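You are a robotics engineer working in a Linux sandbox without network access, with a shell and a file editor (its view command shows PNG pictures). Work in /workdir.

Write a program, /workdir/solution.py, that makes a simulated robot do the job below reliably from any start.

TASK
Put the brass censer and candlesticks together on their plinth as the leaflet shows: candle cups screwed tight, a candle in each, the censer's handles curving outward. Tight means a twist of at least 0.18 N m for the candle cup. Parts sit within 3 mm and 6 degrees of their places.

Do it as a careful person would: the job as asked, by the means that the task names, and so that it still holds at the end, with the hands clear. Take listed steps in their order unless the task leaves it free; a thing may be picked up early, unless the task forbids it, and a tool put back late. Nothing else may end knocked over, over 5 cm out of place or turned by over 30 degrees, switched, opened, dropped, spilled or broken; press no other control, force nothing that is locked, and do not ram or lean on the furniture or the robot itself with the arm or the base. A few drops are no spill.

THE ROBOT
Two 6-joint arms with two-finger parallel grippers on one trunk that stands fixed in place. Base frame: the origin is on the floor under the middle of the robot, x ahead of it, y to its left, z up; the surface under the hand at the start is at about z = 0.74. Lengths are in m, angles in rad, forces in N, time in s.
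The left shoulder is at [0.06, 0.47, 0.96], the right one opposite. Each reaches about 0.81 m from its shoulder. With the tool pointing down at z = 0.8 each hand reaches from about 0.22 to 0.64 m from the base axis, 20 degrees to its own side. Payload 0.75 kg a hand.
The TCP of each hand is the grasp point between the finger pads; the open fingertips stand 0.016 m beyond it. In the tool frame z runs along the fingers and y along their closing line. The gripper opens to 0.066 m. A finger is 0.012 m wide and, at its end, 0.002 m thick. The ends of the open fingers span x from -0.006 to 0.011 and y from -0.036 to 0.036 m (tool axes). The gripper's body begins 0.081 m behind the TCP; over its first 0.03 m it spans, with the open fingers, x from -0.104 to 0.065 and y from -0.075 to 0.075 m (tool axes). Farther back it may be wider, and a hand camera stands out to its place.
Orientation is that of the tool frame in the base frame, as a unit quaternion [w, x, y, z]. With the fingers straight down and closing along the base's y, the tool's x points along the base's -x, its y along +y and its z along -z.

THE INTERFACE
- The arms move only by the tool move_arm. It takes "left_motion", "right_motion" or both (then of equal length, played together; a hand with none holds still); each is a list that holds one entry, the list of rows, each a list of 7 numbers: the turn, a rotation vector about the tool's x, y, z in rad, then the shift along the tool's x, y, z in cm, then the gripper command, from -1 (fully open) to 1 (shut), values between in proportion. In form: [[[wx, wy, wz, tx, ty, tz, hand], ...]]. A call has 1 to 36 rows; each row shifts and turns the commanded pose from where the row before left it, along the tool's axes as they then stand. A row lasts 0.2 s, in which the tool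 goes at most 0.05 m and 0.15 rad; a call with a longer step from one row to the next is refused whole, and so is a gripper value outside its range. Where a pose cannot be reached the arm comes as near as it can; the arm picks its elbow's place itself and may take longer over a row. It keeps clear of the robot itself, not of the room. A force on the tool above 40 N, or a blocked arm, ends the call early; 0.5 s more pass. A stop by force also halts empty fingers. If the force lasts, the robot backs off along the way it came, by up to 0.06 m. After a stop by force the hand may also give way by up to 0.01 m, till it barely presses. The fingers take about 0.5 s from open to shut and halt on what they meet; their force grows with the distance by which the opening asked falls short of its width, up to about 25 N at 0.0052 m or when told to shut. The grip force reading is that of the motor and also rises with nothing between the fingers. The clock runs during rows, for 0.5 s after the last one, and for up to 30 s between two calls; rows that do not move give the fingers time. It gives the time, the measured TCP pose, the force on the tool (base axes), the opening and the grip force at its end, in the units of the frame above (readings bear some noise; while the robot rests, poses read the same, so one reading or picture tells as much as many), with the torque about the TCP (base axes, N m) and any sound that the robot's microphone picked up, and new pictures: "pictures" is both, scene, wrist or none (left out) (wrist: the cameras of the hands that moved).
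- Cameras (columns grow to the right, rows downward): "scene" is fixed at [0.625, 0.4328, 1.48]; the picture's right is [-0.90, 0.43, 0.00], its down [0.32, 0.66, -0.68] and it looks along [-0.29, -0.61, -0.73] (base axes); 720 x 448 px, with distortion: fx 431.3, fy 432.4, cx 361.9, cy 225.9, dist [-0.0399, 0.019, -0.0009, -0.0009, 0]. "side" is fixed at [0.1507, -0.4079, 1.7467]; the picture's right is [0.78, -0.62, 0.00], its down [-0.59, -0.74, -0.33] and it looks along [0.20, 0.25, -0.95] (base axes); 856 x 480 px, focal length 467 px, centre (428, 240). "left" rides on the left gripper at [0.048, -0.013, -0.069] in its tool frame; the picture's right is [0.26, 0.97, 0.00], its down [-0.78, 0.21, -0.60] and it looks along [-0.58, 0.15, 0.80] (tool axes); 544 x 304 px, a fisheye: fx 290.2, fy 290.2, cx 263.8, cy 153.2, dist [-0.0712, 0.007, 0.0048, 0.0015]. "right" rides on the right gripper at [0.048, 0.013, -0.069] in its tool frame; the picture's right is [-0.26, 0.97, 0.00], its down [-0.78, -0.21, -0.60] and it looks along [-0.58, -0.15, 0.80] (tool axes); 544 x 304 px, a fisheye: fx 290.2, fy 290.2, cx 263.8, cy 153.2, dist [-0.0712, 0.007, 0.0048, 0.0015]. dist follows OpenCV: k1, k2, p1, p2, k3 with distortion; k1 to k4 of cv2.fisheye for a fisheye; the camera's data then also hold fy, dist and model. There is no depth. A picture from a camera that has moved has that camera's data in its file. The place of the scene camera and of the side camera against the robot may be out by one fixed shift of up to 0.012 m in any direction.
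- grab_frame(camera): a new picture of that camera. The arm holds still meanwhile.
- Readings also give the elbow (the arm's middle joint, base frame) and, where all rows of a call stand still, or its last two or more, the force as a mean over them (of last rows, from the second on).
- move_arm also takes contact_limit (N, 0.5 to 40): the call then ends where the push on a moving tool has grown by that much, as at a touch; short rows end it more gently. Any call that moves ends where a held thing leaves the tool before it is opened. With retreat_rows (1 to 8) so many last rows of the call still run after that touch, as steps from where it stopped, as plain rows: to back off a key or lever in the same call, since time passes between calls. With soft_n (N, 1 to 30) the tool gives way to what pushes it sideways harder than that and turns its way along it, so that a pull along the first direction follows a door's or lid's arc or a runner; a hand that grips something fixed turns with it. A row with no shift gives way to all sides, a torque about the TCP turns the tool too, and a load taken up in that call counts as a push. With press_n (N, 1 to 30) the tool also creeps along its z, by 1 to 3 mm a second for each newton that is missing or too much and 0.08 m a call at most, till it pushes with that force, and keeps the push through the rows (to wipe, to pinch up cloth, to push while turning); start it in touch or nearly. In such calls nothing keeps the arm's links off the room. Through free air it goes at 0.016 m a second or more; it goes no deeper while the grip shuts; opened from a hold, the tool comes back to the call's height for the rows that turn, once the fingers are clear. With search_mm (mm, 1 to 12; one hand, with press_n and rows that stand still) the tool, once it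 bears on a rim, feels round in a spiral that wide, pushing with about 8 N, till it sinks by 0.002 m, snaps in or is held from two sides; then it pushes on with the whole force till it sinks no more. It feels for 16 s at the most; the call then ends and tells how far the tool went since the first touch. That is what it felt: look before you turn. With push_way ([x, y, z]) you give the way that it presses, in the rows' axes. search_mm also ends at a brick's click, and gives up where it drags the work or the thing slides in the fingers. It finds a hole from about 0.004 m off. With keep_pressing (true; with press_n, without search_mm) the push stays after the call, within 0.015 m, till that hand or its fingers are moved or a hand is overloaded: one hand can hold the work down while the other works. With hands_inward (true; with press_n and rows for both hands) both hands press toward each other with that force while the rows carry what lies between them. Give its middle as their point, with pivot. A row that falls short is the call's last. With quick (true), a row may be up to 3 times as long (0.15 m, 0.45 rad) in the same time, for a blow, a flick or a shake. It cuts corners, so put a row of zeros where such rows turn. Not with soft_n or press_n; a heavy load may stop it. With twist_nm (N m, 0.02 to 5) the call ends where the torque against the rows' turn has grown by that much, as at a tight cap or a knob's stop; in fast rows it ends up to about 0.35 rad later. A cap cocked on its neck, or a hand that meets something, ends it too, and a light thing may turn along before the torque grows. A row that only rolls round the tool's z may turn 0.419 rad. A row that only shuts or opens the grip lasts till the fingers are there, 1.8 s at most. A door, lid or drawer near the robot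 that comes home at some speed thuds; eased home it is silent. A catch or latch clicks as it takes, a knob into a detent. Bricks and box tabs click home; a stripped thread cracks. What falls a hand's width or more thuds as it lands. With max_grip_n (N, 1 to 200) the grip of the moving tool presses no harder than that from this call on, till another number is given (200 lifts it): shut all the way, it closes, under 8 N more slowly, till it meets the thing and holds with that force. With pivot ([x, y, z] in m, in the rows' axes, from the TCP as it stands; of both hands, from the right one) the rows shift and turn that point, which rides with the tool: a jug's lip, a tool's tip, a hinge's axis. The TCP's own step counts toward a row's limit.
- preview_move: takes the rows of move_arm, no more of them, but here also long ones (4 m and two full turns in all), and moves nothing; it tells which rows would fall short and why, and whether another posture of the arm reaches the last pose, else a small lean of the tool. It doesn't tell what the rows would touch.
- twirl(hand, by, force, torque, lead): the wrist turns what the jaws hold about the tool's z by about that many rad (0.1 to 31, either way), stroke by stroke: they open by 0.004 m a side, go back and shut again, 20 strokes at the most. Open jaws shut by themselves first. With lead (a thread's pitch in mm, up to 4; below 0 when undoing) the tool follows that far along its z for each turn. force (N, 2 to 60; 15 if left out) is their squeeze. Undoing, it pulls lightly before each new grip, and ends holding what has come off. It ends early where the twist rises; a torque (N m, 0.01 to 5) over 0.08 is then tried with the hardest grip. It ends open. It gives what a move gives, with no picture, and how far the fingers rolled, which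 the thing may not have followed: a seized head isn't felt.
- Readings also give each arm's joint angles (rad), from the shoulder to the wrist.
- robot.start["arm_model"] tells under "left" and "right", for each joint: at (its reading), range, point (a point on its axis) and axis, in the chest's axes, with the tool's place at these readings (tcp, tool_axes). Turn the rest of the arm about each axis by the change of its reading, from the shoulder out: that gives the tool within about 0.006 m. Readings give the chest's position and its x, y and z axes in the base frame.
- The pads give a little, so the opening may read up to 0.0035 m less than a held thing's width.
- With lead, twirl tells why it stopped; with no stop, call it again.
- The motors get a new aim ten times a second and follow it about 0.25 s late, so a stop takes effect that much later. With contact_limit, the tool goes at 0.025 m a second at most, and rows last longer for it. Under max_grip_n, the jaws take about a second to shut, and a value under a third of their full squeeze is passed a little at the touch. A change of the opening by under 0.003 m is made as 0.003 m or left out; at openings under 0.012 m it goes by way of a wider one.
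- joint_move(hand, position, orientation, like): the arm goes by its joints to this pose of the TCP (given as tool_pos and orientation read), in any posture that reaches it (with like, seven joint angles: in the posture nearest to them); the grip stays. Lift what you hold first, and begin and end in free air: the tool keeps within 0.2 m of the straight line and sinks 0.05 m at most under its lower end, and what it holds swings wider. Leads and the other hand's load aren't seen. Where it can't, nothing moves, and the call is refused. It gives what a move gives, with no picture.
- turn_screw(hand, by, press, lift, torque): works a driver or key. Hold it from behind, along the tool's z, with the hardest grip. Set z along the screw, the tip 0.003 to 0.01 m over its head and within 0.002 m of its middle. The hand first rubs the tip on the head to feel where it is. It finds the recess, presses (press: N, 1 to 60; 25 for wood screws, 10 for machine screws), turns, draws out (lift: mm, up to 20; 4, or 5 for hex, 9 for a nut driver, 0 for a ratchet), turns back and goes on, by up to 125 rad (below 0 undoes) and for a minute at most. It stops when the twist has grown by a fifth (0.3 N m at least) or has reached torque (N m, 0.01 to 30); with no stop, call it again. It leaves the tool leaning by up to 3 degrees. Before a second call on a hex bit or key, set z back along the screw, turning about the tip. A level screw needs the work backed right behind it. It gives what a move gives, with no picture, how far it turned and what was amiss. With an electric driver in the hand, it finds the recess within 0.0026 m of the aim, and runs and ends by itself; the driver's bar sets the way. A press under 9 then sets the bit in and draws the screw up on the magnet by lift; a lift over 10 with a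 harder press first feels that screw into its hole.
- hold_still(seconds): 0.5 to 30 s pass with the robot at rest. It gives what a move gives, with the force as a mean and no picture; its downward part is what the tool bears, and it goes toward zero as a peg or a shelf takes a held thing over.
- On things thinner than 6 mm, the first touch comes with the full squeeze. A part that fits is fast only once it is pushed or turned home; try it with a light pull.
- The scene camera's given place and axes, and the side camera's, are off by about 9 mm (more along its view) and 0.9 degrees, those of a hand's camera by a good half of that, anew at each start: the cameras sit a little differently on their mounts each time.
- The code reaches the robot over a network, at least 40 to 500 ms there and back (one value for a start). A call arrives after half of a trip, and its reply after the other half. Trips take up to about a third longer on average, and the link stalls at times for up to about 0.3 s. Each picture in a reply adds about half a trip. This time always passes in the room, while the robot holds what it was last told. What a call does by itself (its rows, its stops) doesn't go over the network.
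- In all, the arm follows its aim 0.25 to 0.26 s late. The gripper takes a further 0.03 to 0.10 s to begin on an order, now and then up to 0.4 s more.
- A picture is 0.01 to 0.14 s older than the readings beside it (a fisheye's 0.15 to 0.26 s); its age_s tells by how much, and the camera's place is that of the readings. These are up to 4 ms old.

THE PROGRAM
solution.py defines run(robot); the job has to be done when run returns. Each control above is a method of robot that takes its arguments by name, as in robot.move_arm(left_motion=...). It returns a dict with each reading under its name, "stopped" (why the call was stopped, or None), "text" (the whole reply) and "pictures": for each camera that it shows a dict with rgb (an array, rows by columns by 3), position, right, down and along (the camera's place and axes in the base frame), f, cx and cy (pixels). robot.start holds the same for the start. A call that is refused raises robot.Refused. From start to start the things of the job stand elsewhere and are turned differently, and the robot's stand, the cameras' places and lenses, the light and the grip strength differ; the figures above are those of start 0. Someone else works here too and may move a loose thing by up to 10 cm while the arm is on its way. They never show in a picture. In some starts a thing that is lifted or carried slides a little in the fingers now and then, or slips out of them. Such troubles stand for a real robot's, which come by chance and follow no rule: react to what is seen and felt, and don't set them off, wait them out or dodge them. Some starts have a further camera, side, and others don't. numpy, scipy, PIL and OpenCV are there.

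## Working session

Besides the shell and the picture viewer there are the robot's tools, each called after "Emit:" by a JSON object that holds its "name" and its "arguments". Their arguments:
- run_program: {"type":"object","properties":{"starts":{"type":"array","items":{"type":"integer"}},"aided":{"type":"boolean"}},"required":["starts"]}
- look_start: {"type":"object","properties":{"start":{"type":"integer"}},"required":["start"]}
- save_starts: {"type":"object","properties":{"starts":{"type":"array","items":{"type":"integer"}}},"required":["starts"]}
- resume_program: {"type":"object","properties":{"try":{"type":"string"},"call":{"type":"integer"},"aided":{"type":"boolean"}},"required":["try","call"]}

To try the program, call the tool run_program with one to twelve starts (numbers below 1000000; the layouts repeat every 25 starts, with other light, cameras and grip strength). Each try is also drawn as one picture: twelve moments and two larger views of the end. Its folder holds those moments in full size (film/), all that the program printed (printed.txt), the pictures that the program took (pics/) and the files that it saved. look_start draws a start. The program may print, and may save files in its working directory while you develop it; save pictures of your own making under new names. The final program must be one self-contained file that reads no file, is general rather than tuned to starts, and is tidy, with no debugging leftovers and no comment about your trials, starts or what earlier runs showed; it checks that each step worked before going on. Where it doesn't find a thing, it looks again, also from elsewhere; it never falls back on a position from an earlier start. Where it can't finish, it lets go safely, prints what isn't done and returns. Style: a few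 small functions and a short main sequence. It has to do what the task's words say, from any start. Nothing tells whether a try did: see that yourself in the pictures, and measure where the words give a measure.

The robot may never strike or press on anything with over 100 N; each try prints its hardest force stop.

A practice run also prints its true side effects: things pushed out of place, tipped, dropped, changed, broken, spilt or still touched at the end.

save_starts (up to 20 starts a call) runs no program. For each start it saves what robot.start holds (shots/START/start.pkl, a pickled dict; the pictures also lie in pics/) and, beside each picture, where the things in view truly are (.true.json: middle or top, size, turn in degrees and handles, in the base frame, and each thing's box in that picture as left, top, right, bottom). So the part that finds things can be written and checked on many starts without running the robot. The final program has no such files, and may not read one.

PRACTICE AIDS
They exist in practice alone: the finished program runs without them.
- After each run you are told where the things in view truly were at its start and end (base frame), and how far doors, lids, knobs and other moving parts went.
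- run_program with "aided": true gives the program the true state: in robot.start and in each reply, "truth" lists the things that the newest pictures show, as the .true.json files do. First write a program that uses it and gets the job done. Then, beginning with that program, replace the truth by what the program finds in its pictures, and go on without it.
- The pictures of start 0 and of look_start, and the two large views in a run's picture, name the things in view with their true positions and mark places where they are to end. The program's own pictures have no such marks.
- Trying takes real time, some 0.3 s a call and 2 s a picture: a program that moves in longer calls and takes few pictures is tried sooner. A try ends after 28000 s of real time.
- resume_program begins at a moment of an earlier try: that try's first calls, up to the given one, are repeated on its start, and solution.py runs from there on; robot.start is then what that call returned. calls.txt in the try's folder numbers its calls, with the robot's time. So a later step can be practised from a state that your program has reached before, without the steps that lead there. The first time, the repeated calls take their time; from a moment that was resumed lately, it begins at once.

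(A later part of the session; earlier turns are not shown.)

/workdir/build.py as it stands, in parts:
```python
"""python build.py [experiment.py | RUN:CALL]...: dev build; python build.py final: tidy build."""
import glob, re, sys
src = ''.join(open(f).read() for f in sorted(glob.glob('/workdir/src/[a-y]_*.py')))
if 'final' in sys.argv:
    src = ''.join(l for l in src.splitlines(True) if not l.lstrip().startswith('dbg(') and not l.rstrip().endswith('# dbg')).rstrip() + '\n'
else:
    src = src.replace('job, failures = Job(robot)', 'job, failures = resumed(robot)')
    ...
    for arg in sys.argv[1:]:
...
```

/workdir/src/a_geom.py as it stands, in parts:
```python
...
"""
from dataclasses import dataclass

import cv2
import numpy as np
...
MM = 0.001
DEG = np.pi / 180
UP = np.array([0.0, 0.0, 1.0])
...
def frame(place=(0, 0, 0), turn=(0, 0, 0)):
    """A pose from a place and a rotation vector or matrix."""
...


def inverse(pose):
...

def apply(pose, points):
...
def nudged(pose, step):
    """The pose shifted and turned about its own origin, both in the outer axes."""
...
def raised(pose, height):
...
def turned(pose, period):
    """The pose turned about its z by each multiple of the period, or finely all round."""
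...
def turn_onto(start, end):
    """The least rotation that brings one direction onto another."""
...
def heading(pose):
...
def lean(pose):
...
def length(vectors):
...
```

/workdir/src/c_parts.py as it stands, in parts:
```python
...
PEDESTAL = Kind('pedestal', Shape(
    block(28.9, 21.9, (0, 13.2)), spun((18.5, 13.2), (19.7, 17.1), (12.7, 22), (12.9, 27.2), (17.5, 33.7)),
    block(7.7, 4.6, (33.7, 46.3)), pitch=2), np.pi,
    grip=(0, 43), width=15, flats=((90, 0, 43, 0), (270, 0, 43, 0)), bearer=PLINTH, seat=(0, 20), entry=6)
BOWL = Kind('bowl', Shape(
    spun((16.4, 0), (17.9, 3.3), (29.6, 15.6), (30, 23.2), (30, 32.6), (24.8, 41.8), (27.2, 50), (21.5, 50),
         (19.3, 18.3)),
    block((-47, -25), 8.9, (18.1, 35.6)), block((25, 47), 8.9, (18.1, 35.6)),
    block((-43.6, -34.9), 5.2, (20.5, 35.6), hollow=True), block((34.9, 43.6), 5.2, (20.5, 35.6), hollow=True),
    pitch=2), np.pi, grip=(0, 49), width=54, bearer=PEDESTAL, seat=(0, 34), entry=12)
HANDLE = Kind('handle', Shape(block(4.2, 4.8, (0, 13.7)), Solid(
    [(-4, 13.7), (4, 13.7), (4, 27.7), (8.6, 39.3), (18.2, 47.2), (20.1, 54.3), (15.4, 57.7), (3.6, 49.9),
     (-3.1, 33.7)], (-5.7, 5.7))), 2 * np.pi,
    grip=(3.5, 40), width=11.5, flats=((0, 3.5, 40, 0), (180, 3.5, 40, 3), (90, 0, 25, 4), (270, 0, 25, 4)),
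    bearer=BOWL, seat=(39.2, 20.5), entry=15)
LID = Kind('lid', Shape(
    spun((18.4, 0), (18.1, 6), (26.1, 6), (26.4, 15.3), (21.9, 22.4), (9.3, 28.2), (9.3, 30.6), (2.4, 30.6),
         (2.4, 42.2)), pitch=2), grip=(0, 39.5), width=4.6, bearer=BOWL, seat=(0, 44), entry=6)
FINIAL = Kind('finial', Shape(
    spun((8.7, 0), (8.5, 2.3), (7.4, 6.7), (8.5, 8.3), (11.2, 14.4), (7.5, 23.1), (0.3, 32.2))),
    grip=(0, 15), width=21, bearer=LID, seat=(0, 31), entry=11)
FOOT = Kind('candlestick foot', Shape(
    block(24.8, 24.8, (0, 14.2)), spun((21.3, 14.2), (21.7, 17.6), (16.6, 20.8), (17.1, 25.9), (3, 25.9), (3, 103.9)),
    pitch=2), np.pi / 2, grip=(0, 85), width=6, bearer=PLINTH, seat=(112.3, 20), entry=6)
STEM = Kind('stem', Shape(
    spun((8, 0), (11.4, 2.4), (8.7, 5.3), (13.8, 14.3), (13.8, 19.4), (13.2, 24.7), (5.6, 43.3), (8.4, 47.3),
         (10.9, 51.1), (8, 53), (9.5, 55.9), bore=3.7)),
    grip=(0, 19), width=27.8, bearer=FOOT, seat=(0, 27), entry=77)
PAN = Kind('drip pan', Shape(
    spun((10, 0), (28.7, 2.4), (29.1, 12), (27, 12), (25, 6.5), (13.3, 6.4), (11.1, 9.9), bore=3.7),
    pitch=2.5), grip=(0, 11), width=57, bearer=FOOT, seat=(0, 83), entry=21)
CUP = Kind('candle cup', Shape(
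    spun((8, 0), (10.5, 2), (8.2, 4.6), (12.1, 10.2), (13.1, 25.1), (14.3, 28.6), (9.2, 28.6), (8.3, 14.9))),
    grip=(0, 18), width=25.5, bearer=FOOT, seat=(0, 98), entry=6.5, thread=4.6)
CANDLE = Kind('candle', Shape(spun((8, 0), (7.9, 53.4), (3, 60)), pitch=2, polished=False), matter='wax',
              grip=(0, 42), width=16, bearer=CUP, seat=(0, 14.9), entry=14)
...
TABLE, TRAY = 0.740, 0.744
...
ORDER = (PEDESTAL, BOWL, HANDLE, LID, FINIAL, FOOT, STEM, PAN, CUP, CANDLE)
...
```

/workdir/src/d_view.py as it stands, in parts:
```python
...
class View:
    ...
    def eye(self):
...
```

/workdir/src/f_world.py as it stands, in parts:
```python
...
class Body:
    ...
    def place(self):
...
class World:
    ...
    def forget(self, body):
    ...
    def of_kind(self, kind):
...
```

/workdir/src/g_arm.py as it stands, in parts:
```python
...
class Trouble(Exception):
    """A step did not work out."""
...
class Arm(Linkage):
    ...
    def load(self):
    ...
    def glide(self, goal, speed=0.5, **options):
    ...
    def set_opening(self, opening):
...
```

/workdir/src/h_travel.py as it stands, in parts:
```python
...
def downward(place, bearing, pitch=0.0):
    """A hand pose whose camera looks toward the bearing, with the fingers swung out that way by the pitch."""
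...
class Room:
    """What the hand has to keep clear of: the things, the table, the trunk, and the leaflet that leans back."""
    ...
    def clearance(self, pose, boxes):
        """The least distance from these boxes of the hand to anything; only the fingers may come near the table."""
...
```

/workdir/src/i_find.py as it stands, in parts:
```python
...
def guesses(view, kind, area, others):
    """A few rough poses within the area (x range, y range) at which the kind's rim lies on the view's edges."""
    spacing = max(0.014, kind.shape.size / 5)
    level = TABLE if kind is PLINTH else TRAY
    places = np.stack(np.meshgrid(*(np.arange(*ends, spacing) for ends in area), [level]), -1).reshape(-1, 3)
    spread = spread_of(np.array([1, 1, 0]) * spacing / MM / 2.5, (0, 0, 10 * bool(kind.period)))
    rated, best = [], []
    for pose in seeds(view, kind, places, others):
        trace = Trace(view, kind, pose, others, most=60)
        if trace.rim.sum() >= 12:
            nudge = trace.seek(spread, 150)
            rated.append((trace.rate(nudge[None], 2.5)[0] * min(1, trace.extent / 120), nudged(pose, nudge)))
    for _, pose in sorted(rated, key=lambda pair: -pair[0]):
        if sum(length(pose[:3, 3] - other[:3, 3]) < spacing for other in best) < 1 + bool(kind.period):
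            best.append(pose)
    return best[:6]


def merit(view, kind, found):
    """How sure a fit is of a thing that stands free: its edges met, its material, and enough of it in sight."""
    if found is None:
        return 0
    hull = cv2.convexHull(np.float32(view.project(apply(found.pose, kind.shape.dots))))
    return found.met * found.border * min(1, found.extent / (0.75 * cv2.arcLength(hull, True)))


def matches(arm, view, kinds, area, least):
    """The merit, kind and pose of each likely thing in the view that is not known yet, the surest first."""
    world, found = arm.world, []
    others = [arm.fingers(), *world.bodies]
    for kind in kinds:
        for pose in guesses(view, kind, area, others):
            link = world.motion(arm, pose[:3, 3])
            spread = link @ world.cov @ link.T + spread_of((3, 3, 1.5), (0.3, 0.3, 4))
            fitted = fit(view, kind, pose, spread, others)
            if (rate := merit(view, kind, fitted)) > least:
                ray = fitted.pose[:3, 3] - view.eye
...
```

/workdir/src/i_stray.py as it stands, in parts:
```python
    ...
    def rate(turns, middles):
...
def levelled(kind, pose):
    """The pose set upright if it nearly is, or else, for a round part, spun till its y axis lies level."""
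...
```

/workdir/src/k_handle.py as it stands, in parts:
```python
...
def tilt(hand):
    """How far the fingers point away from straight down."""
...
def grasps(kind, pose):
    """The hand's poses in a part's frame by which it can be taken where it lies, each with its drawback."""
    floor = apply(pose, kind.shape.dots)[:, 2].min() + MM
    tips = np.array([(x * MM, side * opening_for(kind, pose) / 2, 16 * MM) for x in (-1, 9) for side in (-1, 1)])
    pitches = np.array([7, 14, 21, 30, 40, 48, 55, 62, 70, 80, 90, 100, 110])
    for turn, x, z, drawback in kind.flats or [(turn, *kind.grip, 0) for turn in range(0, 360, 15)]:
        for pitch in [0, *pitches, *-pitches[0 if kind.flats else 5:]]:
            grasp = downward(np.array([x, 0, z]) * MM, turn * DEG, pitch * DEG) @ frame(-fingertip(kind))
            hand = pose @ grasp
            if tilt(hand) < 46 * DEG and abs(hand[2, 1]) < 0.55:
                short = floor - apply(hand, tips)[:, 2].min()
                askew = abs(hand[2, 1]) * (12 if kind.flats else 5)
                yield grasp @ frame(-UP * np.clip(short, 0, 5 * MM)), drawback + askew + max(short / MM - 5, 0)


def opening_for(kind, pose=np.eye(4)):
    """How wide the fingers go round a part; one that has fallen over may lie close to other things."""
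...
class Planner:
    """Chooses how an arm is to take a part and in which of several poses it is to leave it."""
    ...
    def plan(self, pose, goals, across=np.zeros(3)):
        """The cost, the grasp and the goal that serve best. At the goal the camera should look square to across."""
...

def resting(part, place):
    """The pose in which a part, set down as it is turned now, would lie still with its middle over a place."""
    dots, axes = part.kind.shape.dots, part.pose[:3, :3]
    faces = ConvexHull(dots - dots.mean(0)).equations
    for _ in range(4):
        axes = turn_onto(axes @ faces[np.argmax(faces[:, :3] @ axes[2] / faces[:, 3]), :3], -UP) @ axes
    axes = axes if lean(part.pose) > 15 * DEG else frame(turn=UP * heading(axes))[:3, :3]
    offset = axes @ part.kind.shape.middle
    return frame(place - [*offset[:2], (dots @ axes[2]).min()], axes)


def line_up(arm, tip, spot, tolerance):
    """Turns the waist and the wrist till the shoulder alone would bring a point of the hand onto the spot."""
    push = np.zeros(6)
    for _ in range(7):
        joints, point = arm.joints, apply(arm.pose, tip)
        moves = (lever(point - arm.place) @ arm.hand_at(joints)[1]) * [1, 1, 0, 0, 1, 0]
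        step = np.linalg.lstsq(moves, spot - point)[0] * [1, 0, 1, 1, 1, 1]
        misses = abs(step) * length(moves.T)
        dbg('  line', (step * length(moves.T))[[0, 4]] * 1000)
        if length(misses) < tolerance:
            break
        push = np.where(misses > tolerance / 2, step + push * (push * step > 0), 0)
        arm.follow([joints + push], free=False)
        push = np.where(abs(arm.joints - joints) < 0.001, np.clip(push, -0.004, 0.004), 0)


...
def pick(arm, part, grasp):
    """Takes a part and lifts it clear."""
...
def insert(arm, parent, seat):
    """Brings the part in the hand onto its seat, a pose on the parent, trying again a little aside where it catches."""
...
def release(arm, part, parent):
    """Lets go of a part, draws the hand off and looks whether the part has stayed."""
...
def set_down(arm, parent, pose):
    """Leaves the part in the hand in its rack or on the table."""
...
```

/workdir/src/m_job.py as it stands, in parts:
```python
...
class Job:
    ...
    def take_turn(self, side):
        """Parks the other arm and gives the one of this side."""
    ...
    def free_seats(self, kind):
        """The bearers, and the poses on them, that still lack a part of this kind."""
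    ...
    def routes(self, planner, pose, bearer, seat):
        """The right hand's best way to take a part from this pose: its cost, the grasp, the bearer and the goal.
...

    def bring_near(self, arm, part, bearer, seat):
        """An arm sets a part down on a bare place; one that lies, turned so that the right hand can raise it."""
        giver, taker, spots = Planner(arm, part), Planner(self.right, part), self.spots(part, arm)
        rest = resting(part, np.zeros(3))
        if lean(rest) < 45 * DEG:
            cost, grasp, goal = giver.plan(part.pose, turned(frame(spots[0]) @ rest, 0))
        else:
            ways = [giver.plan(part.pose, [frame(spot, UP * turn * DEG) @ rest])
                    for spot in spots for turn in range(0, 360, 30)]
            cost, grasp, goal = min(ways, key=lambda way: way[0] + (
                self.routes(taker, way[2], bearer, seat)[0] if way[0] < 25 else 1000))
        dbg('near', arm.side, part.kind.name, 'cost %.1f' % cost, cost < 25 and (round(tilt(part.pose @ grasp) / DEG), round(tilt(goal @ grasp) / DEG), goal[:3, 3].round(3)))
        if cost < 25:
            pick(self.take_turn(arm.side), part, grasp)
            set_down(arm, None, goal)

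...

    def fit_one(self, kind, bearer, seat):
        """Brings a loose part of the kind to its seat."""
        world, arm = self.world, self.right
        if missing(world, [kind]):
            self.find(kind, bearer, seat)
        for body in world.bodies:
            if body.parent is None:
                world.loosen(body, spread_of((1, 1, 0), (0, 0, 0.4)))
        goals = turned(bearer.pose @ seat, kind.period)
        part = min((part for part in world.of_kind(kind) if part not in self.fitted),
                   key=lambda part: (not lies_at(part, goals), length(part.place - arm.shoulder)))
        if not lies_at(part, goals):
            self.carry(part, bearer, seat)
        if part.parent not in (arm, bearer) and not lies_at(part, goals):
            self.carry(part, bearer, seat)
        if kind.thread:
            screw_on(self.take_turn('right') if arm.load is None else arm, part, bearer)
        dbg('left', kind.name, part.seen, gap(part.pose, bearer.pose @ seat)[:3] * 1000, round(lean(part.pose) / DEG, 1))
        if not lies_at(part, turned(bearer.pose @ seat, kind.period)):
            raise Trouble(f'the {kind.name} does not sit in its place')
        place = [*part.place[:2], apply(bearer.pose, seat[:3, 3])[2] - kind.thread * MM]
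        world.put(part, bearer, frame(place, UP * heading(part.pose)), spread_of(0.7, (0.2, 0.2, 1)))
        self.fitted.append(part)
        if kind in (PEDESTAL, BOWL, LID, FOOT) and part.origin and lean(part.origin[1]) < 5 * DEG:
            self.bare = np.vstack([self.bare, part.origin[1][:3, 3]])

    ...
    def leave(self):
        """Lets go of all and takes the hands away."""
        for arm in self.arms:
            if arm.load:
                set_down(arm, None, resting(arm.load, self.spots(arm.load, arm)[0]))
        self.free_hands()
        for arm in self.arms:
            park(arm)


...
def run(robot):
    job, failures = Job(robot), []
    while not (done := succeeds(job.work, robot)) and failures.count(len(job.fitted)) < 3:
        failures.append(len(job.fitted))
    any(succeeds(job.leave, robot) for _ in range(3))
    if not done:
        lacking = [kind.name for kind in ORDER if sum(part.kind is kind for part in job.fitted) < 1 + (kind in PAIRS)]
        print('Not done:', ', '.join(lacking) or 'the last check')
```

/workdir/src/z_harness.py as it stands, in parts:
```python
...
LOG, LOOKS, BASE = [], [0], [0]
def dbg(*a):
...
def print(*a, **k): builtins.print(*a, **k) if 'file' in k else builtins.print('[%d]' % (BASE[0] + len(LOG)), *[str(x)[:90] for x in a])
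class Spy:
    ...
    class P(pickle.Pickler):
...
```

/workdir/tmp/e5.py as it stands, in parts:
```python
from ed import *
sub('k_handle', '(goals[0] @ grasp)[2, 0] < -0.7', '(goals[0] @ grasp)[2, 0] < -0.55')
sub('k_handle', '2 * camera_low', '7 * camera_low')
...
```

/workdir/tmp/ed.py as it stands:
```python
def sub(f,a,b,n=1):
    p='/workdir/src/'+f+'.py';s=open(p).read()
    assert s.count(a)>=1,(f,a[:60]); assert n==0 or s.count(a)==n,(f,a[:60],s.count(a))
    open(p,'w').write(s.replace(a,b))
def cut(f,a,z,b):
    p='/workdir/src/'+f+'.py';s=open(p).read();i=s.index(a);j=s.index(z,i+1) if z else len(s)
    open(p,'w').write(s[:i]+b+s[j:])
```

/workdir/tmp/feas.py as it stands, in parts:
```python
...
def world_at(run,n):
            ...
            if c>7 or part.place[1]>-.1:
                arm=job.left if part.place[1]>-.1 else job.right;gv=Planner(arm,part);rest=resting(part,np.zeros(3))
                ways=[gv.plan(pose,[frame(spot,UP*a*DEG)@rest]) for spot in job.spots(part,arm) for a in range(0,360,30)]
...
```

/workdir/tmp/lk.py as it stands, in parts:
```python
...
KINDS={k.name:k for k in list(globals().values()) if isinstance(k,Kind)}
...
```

```bash
cd /workdir; cat > tmp/p1.py <<'E'
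from ed import *
cut('k_handle', 'def resting(', 'def line_up(', '''def standing_on(kind, axes, place):
    """The pose with these axes in which a part's middle is over a place and its lowest point level with that."""
    return frame(place - np.r_[(axes @ kind.shape.middle)[:2], (kind.shape.dots @ axes[2]).min()], axes)


def resting(kind, pose, place=np.zeros(3)):
    """The pose in which a part, set down as it is turned now, would lie still with its middle over a place."""
    dots, axes = kind.shape.dots, pose[:3, :3]
    faces = ConvexHull(dots - dots.mean(0)).equations
    for _ in range(4):
        axes = turn_onto(axes @ faces[np.argmax(faces[:, :3] @ axes[2] / faces[:, 3]), :3], -UP) @ axes
    upright = min(lean(pose), lean(axes)) < 15 * DEG
    return standing_on(kind, frame(turn=UP * heading(axes))[:3, :3] if upright else axes, place)


''')
sub('k_handle', "80, 90, 100, 110])", "80, 90, 100, 110, 142, 150, 160, 180])")
cut('m_job', '    def bring_near(', '    def fit_one(', '''    def tip_over(self, arm, part):
        """Turns a part as near to upright as one hold allows, and lets it settle from close above a bare place."""
        kind, planner, ways = part.kind, Planner(arm, part), [(np.inf, None, None)]
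        for tipped in (frame(turn=(0, angle * DEG, 0)) for angle in (0, 60, 75, 110)):
            settled = lean(resting(kind, tipped))
            for height in np.arange(0, 0.05, 0.015) if settled < lean(part.pose) - 45 * DEG else ():
                goals = [standing_on(kind, (frame(turn=UP * turn * DEG) @ tipped)[:3, :3], spot + UP * height)
                         for spot in self.spots(part, arm)[:2] for turn in range(0, 360, 30)]
                cost, grasp, goal = planner.plan(part.pose, goals)
                ways.append((cost + 100 * height + settled + lean(tipped), grasp, goal))
        cost, grasp, goal = min(ways, key=lambda way: way[0])
        dbg('tip', arm.side, kind.name, 'cost %.1f' % cost, cost < 35 and (round(tilt(part.pose @ grasp) / DEG), round(tilt(goal @ grasp) / DEG), round(lean(goal) / DEG), goal[:3, 3].round(3)))
        if cost < 35:
            pick(self.take_turn(arm.side), part, grasp)
            insert(arm, None, goal)
            release(arm, part, None)
        self.world.forget(part)
        raise Trouble(f'the {kind.name} could not be raised from where it lay')

    def bring_near(self, arm, part, bearer, seat):
        """An arm sets a part down on a bare place; one that lies, turned so that the right hand can raise it."""
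        giver, taker, spots = Planner(arm, part), Planner(self.right, part), self.spots(part, arm)
        rest = resting(part.kind, part.pose)
        if lean(rest) < 45 * DEG:
            cost, grasp, goal = giver.plan(part.pose, turned(frame(spots[0]) @ rest, 0))
        else:
            ways = [giver.plan(part.pose, [frame(spot, UP * turn * DEG) @ rest])
                    for spot in spots for turn in range(0, 360, 30)]
            onward = [self.routes(taker, goal, bearer, seat)[0] if cost < 25 else np.inf for cost, _, goal in ways]
            if min(onward) > 15:
                self.tip_over(arm, part)
            cost, grasp, goal = ways[np.argmin(np.add(onward, [way[0] for way in ways]))]
        dbg('near', arm.side, part.kind.name, 'cost %.1f' % cost, cost < 25 and (round(tilt(part.pose @ grasp) / DEG), round(tilt(goal @ grasp) / DEG), goal[:3, 3].round(3)))
        if cost < 25:
            pick(self.take_turn(arm.side), part, grasp)
            set_down(arm, None, goal)

    def carry(self, part, bearer, seat):
        """The right hand brings a part to its seat, or a stage nearer to it; the left passes it over if need be."""
        arm, spot = self.right, self.spots(part, self.left)[0]
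        cost, grasp, goal, parent = self.routes(Planner(arm, part), part.pose, bearer, seat)
        far = length(part.place - arm.shoulder) > length(spot - arm.shoulder) + 0.03 and part.place[1] > -0.15
        if far and (cost > 3 or tilt(part.pose @ grasp) > 0.1) or cost > 7 and lean(part.pose) > 45 * DEG:
            self.bring_near(self.left if far else arm, part, bearer, seat)
            cost, grasp, goal, parent = self.routes(Planner(arm, part), part.pose, bearer, seat)
        if cost > 20:
            self.world.forget(part)
            raise Trouble(f'cannot reach the {part.kind.name} or its place')
        dbg('plan', part.kind.name, 'cost %.1f' % cost, round(tilt(part.pose @ grasp) / DEG), round(tilt(goal @ grasp) / DEG), parent.kind.name)
        goal = inverse(parent.pose) @ goal
        pick(self.take_turn('right'), part, grasp)
        insert(arm, parent, goal)
        if not part.kind.thread or tilt(arm.pose) > 25 * DEG:
            release(arm, part, parent)

''')
sub('m_job', "resting(arm.load, self.spots(arm.load, arm)[0])", "resting(arm.load.kind, arm.load.pose, self.spots(arm.load, arm)[0])")
sub('m_job', "failures.count(len(job.fitted)) < 3", "failures.count(len(job.fitted)) < 6")
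E
cd tmp; python p1.py; cat > feas2.py <<'E'
# offline: what carry() would do with a part in an odd attitude.  python feas2.py RUN first step kind:mode...
from feas import *
import feas
G=Job.carry.__globals__
class Done(Exception): pass
def fpick(arm,part,grasp): OUT.append('%s pick t%d%s'%(arm.side[0],tilt(part.pose@grasp)/DEG,'c' if (part.pose@grasp)[2,0]<0 else ''));part.g=grasp
def fins(arm,parent,goal):
    pose=goal if parent is None else parent.pose@goal;part=CUR[0];OUT.append('put t%d%s l%d h%d %s'%(tilt(pose@part.g)/DEG,'c' if (pose@part.g)[2,0]<0 else '',lean(pose)/DEG,(apply(pose,part.kind.shape.dots)[:,2].min()-TABLE)/MM,parent.kind.name[-4:] if parent else ''));part.local=pose
G.update(pick=fpick,insert=fins,set_down=fins,release=lambda *a:0,park=lambda a:0,dbg=lambda *a:OUT.append('[%s]'%a[3 if a[0]!='plan' else 2][5:]))
rng=np.random.default_rng(1)
for run in sorted(glob.glob(f'/workdir/runs/{sys.argv[1]}*'))[int(sys.argv[2])::int(sys.argv[3])]:
  for arg in sys.argv[4:]:
    name,mode=arg.split(':');kind=[k for k in KINDS.values() if k.name.endswith(name)][0]
    ns=re.findall(r'\[(\d+)\] state saved %s\n'%kind.name,open(run+'/dbg.txt').read())
    if not ns: continue
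    job=world_at(run,int(ns[0]));part=[p for p in job.world.of_kind(kind) if p not in job.fitted][0];bearer,seat=job.free_seats(kind)[0];P=part.pose
    for _ in range(200):
        a=rng.uniform(0,6.3);part.parent=None
        T=frame(turn=UP*a)@frame(turn=dict(side=(np.pi/2,0,0),lie=(0,np.pi/2,0),down=(0,np.pi,0),tilt=(0,.3,0))[mode])
        at=np.r_[P[:2,3]+rng.uniform(.02,.08)*np.array([np.cos(a+1),np.sin(a+1)]),TRAY]
        part.local=levelled(kind,resting(kind,T,at)) if mode!='tilt' else standing_on(kind,T[:3,:3],at)
        if KDTree(Room(job.world,part).dots).query(part.dots)[0].min()>.004: break
    OUT,CUR,t=[],[part],time.time();l=lean(part.pose)/DEG
    try: job.carry(part,bearer,seat)
    except Trouble as e: OUT.append('!'+str(e)[:12])
    print(run[-3:],arg,'l%d:'%l,' '.join(OUT),'%.0fs'%(time.time()-t),flush=True)
E
sed -i 's/resting(part,np.zeros(3))/resting(kind,part.pose)/' feas.py; export OMP_NUM_THREADS=1; (timeout 560 python feas2.py 020 1 4 pan:down cup:down handle:side > f0.txt 2>&1 &  timeout 560 python feas2.py 020 2 4 pan:down pan:tilt foot:lie pedestal:lie pedestal:side bowl:lie lid:lie > f1.txt 2>&1; wait); cat f0.txt f1.txt
```

```text
104 pan:down l180: [27.6] r pick t0c put t105c l75 h18  !the drip pan 165s
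104 cup:down l180: [7.6] l pick t19c put t49 l110 h33  !the candle c 242s
104 handle:side l90: [6.3] r pick t0c put t0c l90 h4  [12.5] r pick t41c put t47 l0 h5 rack 7s
105 pan:down l180: [17.6] l pick t37c put t67 l75 h47  !the drip pan 212s
105 pan:tilt l17: [0.6] l pick t17c put t0c l0 h3  [0.1] r pick t0c put t0 l0 h103 foot 2s
105 foot:lie l103: [17.4] l pick t20 put t20 l103 h2  [7.4] r pick t36c put t69 l0 h19 inth 20s
105 pedestal:lie l119: [inf] !the pedestal 0s
105 pedestal:side l102: [10.1] r pick t40 put t62c l0 h2  !the pedestal 9s
105 bowl:lie l90: [2.3] r pick t27c put t62 l0 h52 stal 0s
105 lid:lie l88: [1.4] r pick t40c put t48 l0 h98 bowl 1s
109 pan:down l180: [23.0] l pick t20 put t84c l75 h47  !the drip pan 200s
109 pan:tilt l17: [1.1] l pick t3 put t14c l0 h2  [0.1] r pick t0c put t0c l0 h104 foot 1s
109 foot:lie l103: [12.7] l pick t3 put t3 l103 h2  [1.5] r pick t33c put t70 l0 h19 inth 18s
109 pedestal:lie l119: [inf] !the pedestal 0s
109 pedestal:side l102: [0.3] r pick t2 put t2 l102 h2  [8.3] r pick t32 put t70c l0 h19 inth 5s
109 bowl:lie l90: [6.5] r pick t27c put t62 l0 h53 stal 1s
109 lid:lie l88: [1.1] r pick t18c put t69 l0 h98 bowl 1s
```

```bash
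cd /workdir; grep -n "def tip_over" -A 20 src/m_job.py | head -24; cat tmp/f0.txt | tail -3; ps aux | grep feas | head -3
```

```text
106:    def tip_over(self, arm, part):
107-        """Turns a part as near to upright as one hold allows, and lets it settle from close above a bare place."""
108-        kind, planner, ways = part.kind, Planner(arm, part), [(np.inf, None, None)]
109-        for tipped in (frame(turn=(0, angle * DEG, 0)) for angle in (0, 60, 75, 110)):
110-            settled = lean(resting(kind, tipped))
111-            for height in np.arange(0, 0.05, 0.015) if settled < lean(part.pose) - 45 * DEG else ():
112-                goals = [standing_on(kind, (frame(turn=UP * turn * DEG) @ tipped)[:3, :3], spot + UP * height)
113-                         for spot in self.spots(part, arm)[:2] for turn in range(0, 360, 30)]
114-                cost, grasp, goal = planner.plan(part.pose, goals)
115-                ways.append((cost + 100 * height + settled + lean(tipped), grasp, goal))
116-        cost, grasp, goal = min(ways, key=lambda way: way[0])
117-        dbg('tip', arm.side, kind.name, 'cost %.1f' % cost, cost < 35 and (round(tilt(part.pose @ grasp) / DEG), round(tilt(goal @ grasp) / DEG), round(lean(goal) / DEG), goal[:3, 3].round(3)))
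118-        if cost < 35:
119-            pick(self.take_turn(arm.side), part, grasp)
120-            insert(arm, None, goal)
121-            release(arm, part, None)
122-        self.world.forget(part)
123-        raise Trouble(f'the {kind.name} could not be raised from where it lay')
124-
125-    def bring_near(self, arm, part, bearer, seat):
126-        """An arm sets a part down on a bare place; one that lies, turned so that the right hand can raise it."""
104 pan:down l180: [27.6] r pick t0c put t105c l75 h18  !the drip pan 165s
104 cup:down l180: [7.6] l pick t19c put t49 l110 h33  !the candle c 242s
104 handle:side l90: [6.3] r pick t0c put t0c l90 h4  [12.5] r pick t41c put t47 l0 h5 rack 7s
agent     3650  0.0  0.0   4320  2644 ?        S    06:50   0:00 grep feas
```

```bash
cd /workdir; cat > tmp/p1.py <<'E'
from ed import *
sub('k_handle', '''        return best


def gripped(''', '''        return best

    def tipping(self, pose, spots):
        """The cost, the grasp and the pose in which to let a part go, so that it settles more nearly upright."""
        kind, ways = self.kind, [(np.inf, None, None)]
        picks = sorted(((drawback + self.rate(pose @ grasp), grasp) for grasp, drawback in grasps(kind, pose)),
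                       key=lambda pick: -pick[0])
        for first, grasp in {tuple(grasp[2, :3].round(1)): (cost, grasp) for cost, grasp in picks}.values():
            for pitch in np.arange(-80, 81, 5) * DEG:
                held, short = (downward(UP, 0, share * pitch) @ inverse(grasp) for share in (1, 0.85))
                settled = max(lean(resting(kind, held)), lean(resting(kind, short)))
                for spot, turn in product(spots, turned(np.eye(4), 30 * DEG)) if settled < lean(pose) - 0.8 else ():
                    goal = standing_on(kind, (turn @ held)[:3, :3], spot)
                    height = max(0, 0.007 - self.room.clearance(goal @ grasp, self.boxes))
                    if (least := first + 100 * height + 5 * settled + lean(held)) < ways[-1][0] and height < 0.06:
                        way = least + self.rate(raised(goal, height) @ grasp), grasp, raised(goal, height)
                        ways.append(min(way, ways[-1], key=lambda way: way[0]))
        return ways[-1]


def gripped(''')
sub('a_geom', "from dataclasses import dataclass\n", "from dataclasses import dataclass\nfrom itertools import product\n")
cut('m_job', '    def tip_over(', '    def bring_near(', '''    def tip_over(self, arm, part):
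        """Turns a part as near to upright as one hold allows, and lets it settle from close above a bare place."""
        cost, grasp, goal = Planner(arm, part).tipping(part.pose, self.spots(part, arm)[:2])
        dbg('tip', arm.side, part.kind.name, 'cost %.1f' % cost, cost < 30 and (round(tilt(part.pose @ grasp) / DEG), round(tilt(goal @ grasp) / DEG), round(lean(goal) / DEG), goal[:3, 3].round(3)))
        if cost < 30:
            pick(self.take_turn(arm.side), part, grasp)
            insert(arm, None, goal)
            release(arm, part, None)
        self.world.forget(part)
        raise Trouble(f'the {part.kind.name} could not be raised from where it lay')

''')
E
cd tmp; python p1.py; export OMP_NUM_THREADS=1; (timeout 400 python feas2.py 020 1 4 pan:down cup:down handle:side > f0.txt 2>&1 &  timeout 400 python feas2.py 020 2 4 pan:down stem:down pedestal:side handle:side > f1.txt 2>&1; wait); cat f0.txt f1.txt
```

```text
104 pan:down l180: [12.8] r pick t38 put t75c l66 h32  !the drip pan 16s
104 cup:down l180: [9.6] l pick t29 put t35c l115 h2  !the candle c 18s
104 handle:side l90: [6.3] r pick t0c put t0c l90 h4  [12.5] r pick t41c put t47 l0 h5 rack 7s
108 pan:down l180: [12.8] r pick t38 put t75c l66 h32  !the drip pan 17s
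108 cup:down l180: [9.7] l pick t20 put t40c l119 h3  !the candle c 16s
108 handle:side l90: [11.4] r pick t10c put t10c l90 h4  [12.4] r pick t41c put t47 l0 h7 rack 8s
113 pan:down l180: [12.9] l pick t38 put t75c l66 h32  !the drip pan 17s
113 cup:down l179: [9.5] l pick t37c put t34 l107 h2  !the candle c 17s
113 handle:side l90: [4.3] r pick t0c put t0c l90 h3  [12.7] r pick t41c put t48 l0 h5 rack 7s
105 pan:down l180: [13.0] l pick t38 put t75c l66 h32  !the drip pan 17s
105 stem:down l180: [10.3] r pick t38c put t35 l107 h4  !the stem cou 19s
105 pedestal:side l102: [1.0] r pick t12 put t59c l30 h2  !the pedestal 10s
105 handle:side l90: [33.1] !the handle c 9s
109 pan:down l180: [12.9] l pick t38 put t75c l66 h32  !the drip pan 18s
109 stem:down l180: [10.4] l pick t38 put t30c l112 h2  !the stem cou 24s
109 pedestal:side l102: [0.3] r pick t2 put t2 l102 h2  [8.3] r pick t32 put t70c l0 h19 inth 5s
109 handle:side l90: [11.6] r pick t10 put t80c l0 h44  !the handle c 10s
114 pan:down l179: [13.1] l pick t37 put t75c l66 h32  !the drip pan 15s
114 stem:down l180: [10.6] l pick t37c put t35 l107 h2  !the stem cou 18s
114 pedestal:side l102: [0.5] r pick t2 put t2 l102 h2  [8.3] r pick t32 put t69c l0 h20 inth 4s
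114 handle:side l90: [9.0] r pick t19 put t65c l4 h22  !the handle c 9s
```

```bash
cd /workdir; cat > tmp/drop.py <<'E'
# practice only: lets parts fall on purpose
_pick, DROPPED = pick, []
def dice(robot): return np.random.default_rng(int(abs(robot.start['left_tool_pos'][0] * 1e4) + abs(robot.start['right_tool_pos'][1] * 1e4)))
def pick(arm, part, grasp):
    _pick(arm, part, grasp)
    rng = dice(arm.robot)
    picks = {rng.choice([PEDESTAL, BOWL, HANDLE, HANDLE, LID, FINIAL, FOOT, FOOT, PAN, PAN]), rng.choice([STEM, CUP, CANDLE])}
    when = rng.integers(0, 4, 20)[ORDER.index(part.kind)] % (4 if part.kind in (FOOT, PAN, STEM, CUP, CANDLE) else 2 if part.kind is HANDLE else 1)
    DROPPED.append(part.kind)
    if part.kind in picks and DROPPED.count(part.kind) == when + 1:
        rng = np.random.default_rng(len(LOG))
        arm.glide(nudged(arm.pose, np.r_[rng.normal(size=2) * .002, rng.uniform(0.02, .09), rng.normal(size=2) * .04, 0]), .5)
        dbg('PRACTICE DROP', part.kind.name)
        arm.set_opening(opening_for(part.kind))
_fit_one = Job.fit_one
def fit_one(self, kind, bearer, seat):
    if kind is PAN and 'flip' not in DROPPED and dice(self.left.robot).integers(0, 1000, 50)[-1] % 5 < 2:
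        DROPPED.append('flip'); dbg('PRACTICE FLIP')
        part = min(self.world.of_kind(PAN), key=lambda p: p.place[1])
        part.local = part.local @ frame(UP * 0.012, (0, np.pi, 0))
        self.tip_over(self.left, part)
    _fit_one(self, kind, bearer, seat)
Job.fit_one = fit_one
E
python build.py tmp/drop.py; cp -r src tmp/src_027
```

```text
2060 lines
```

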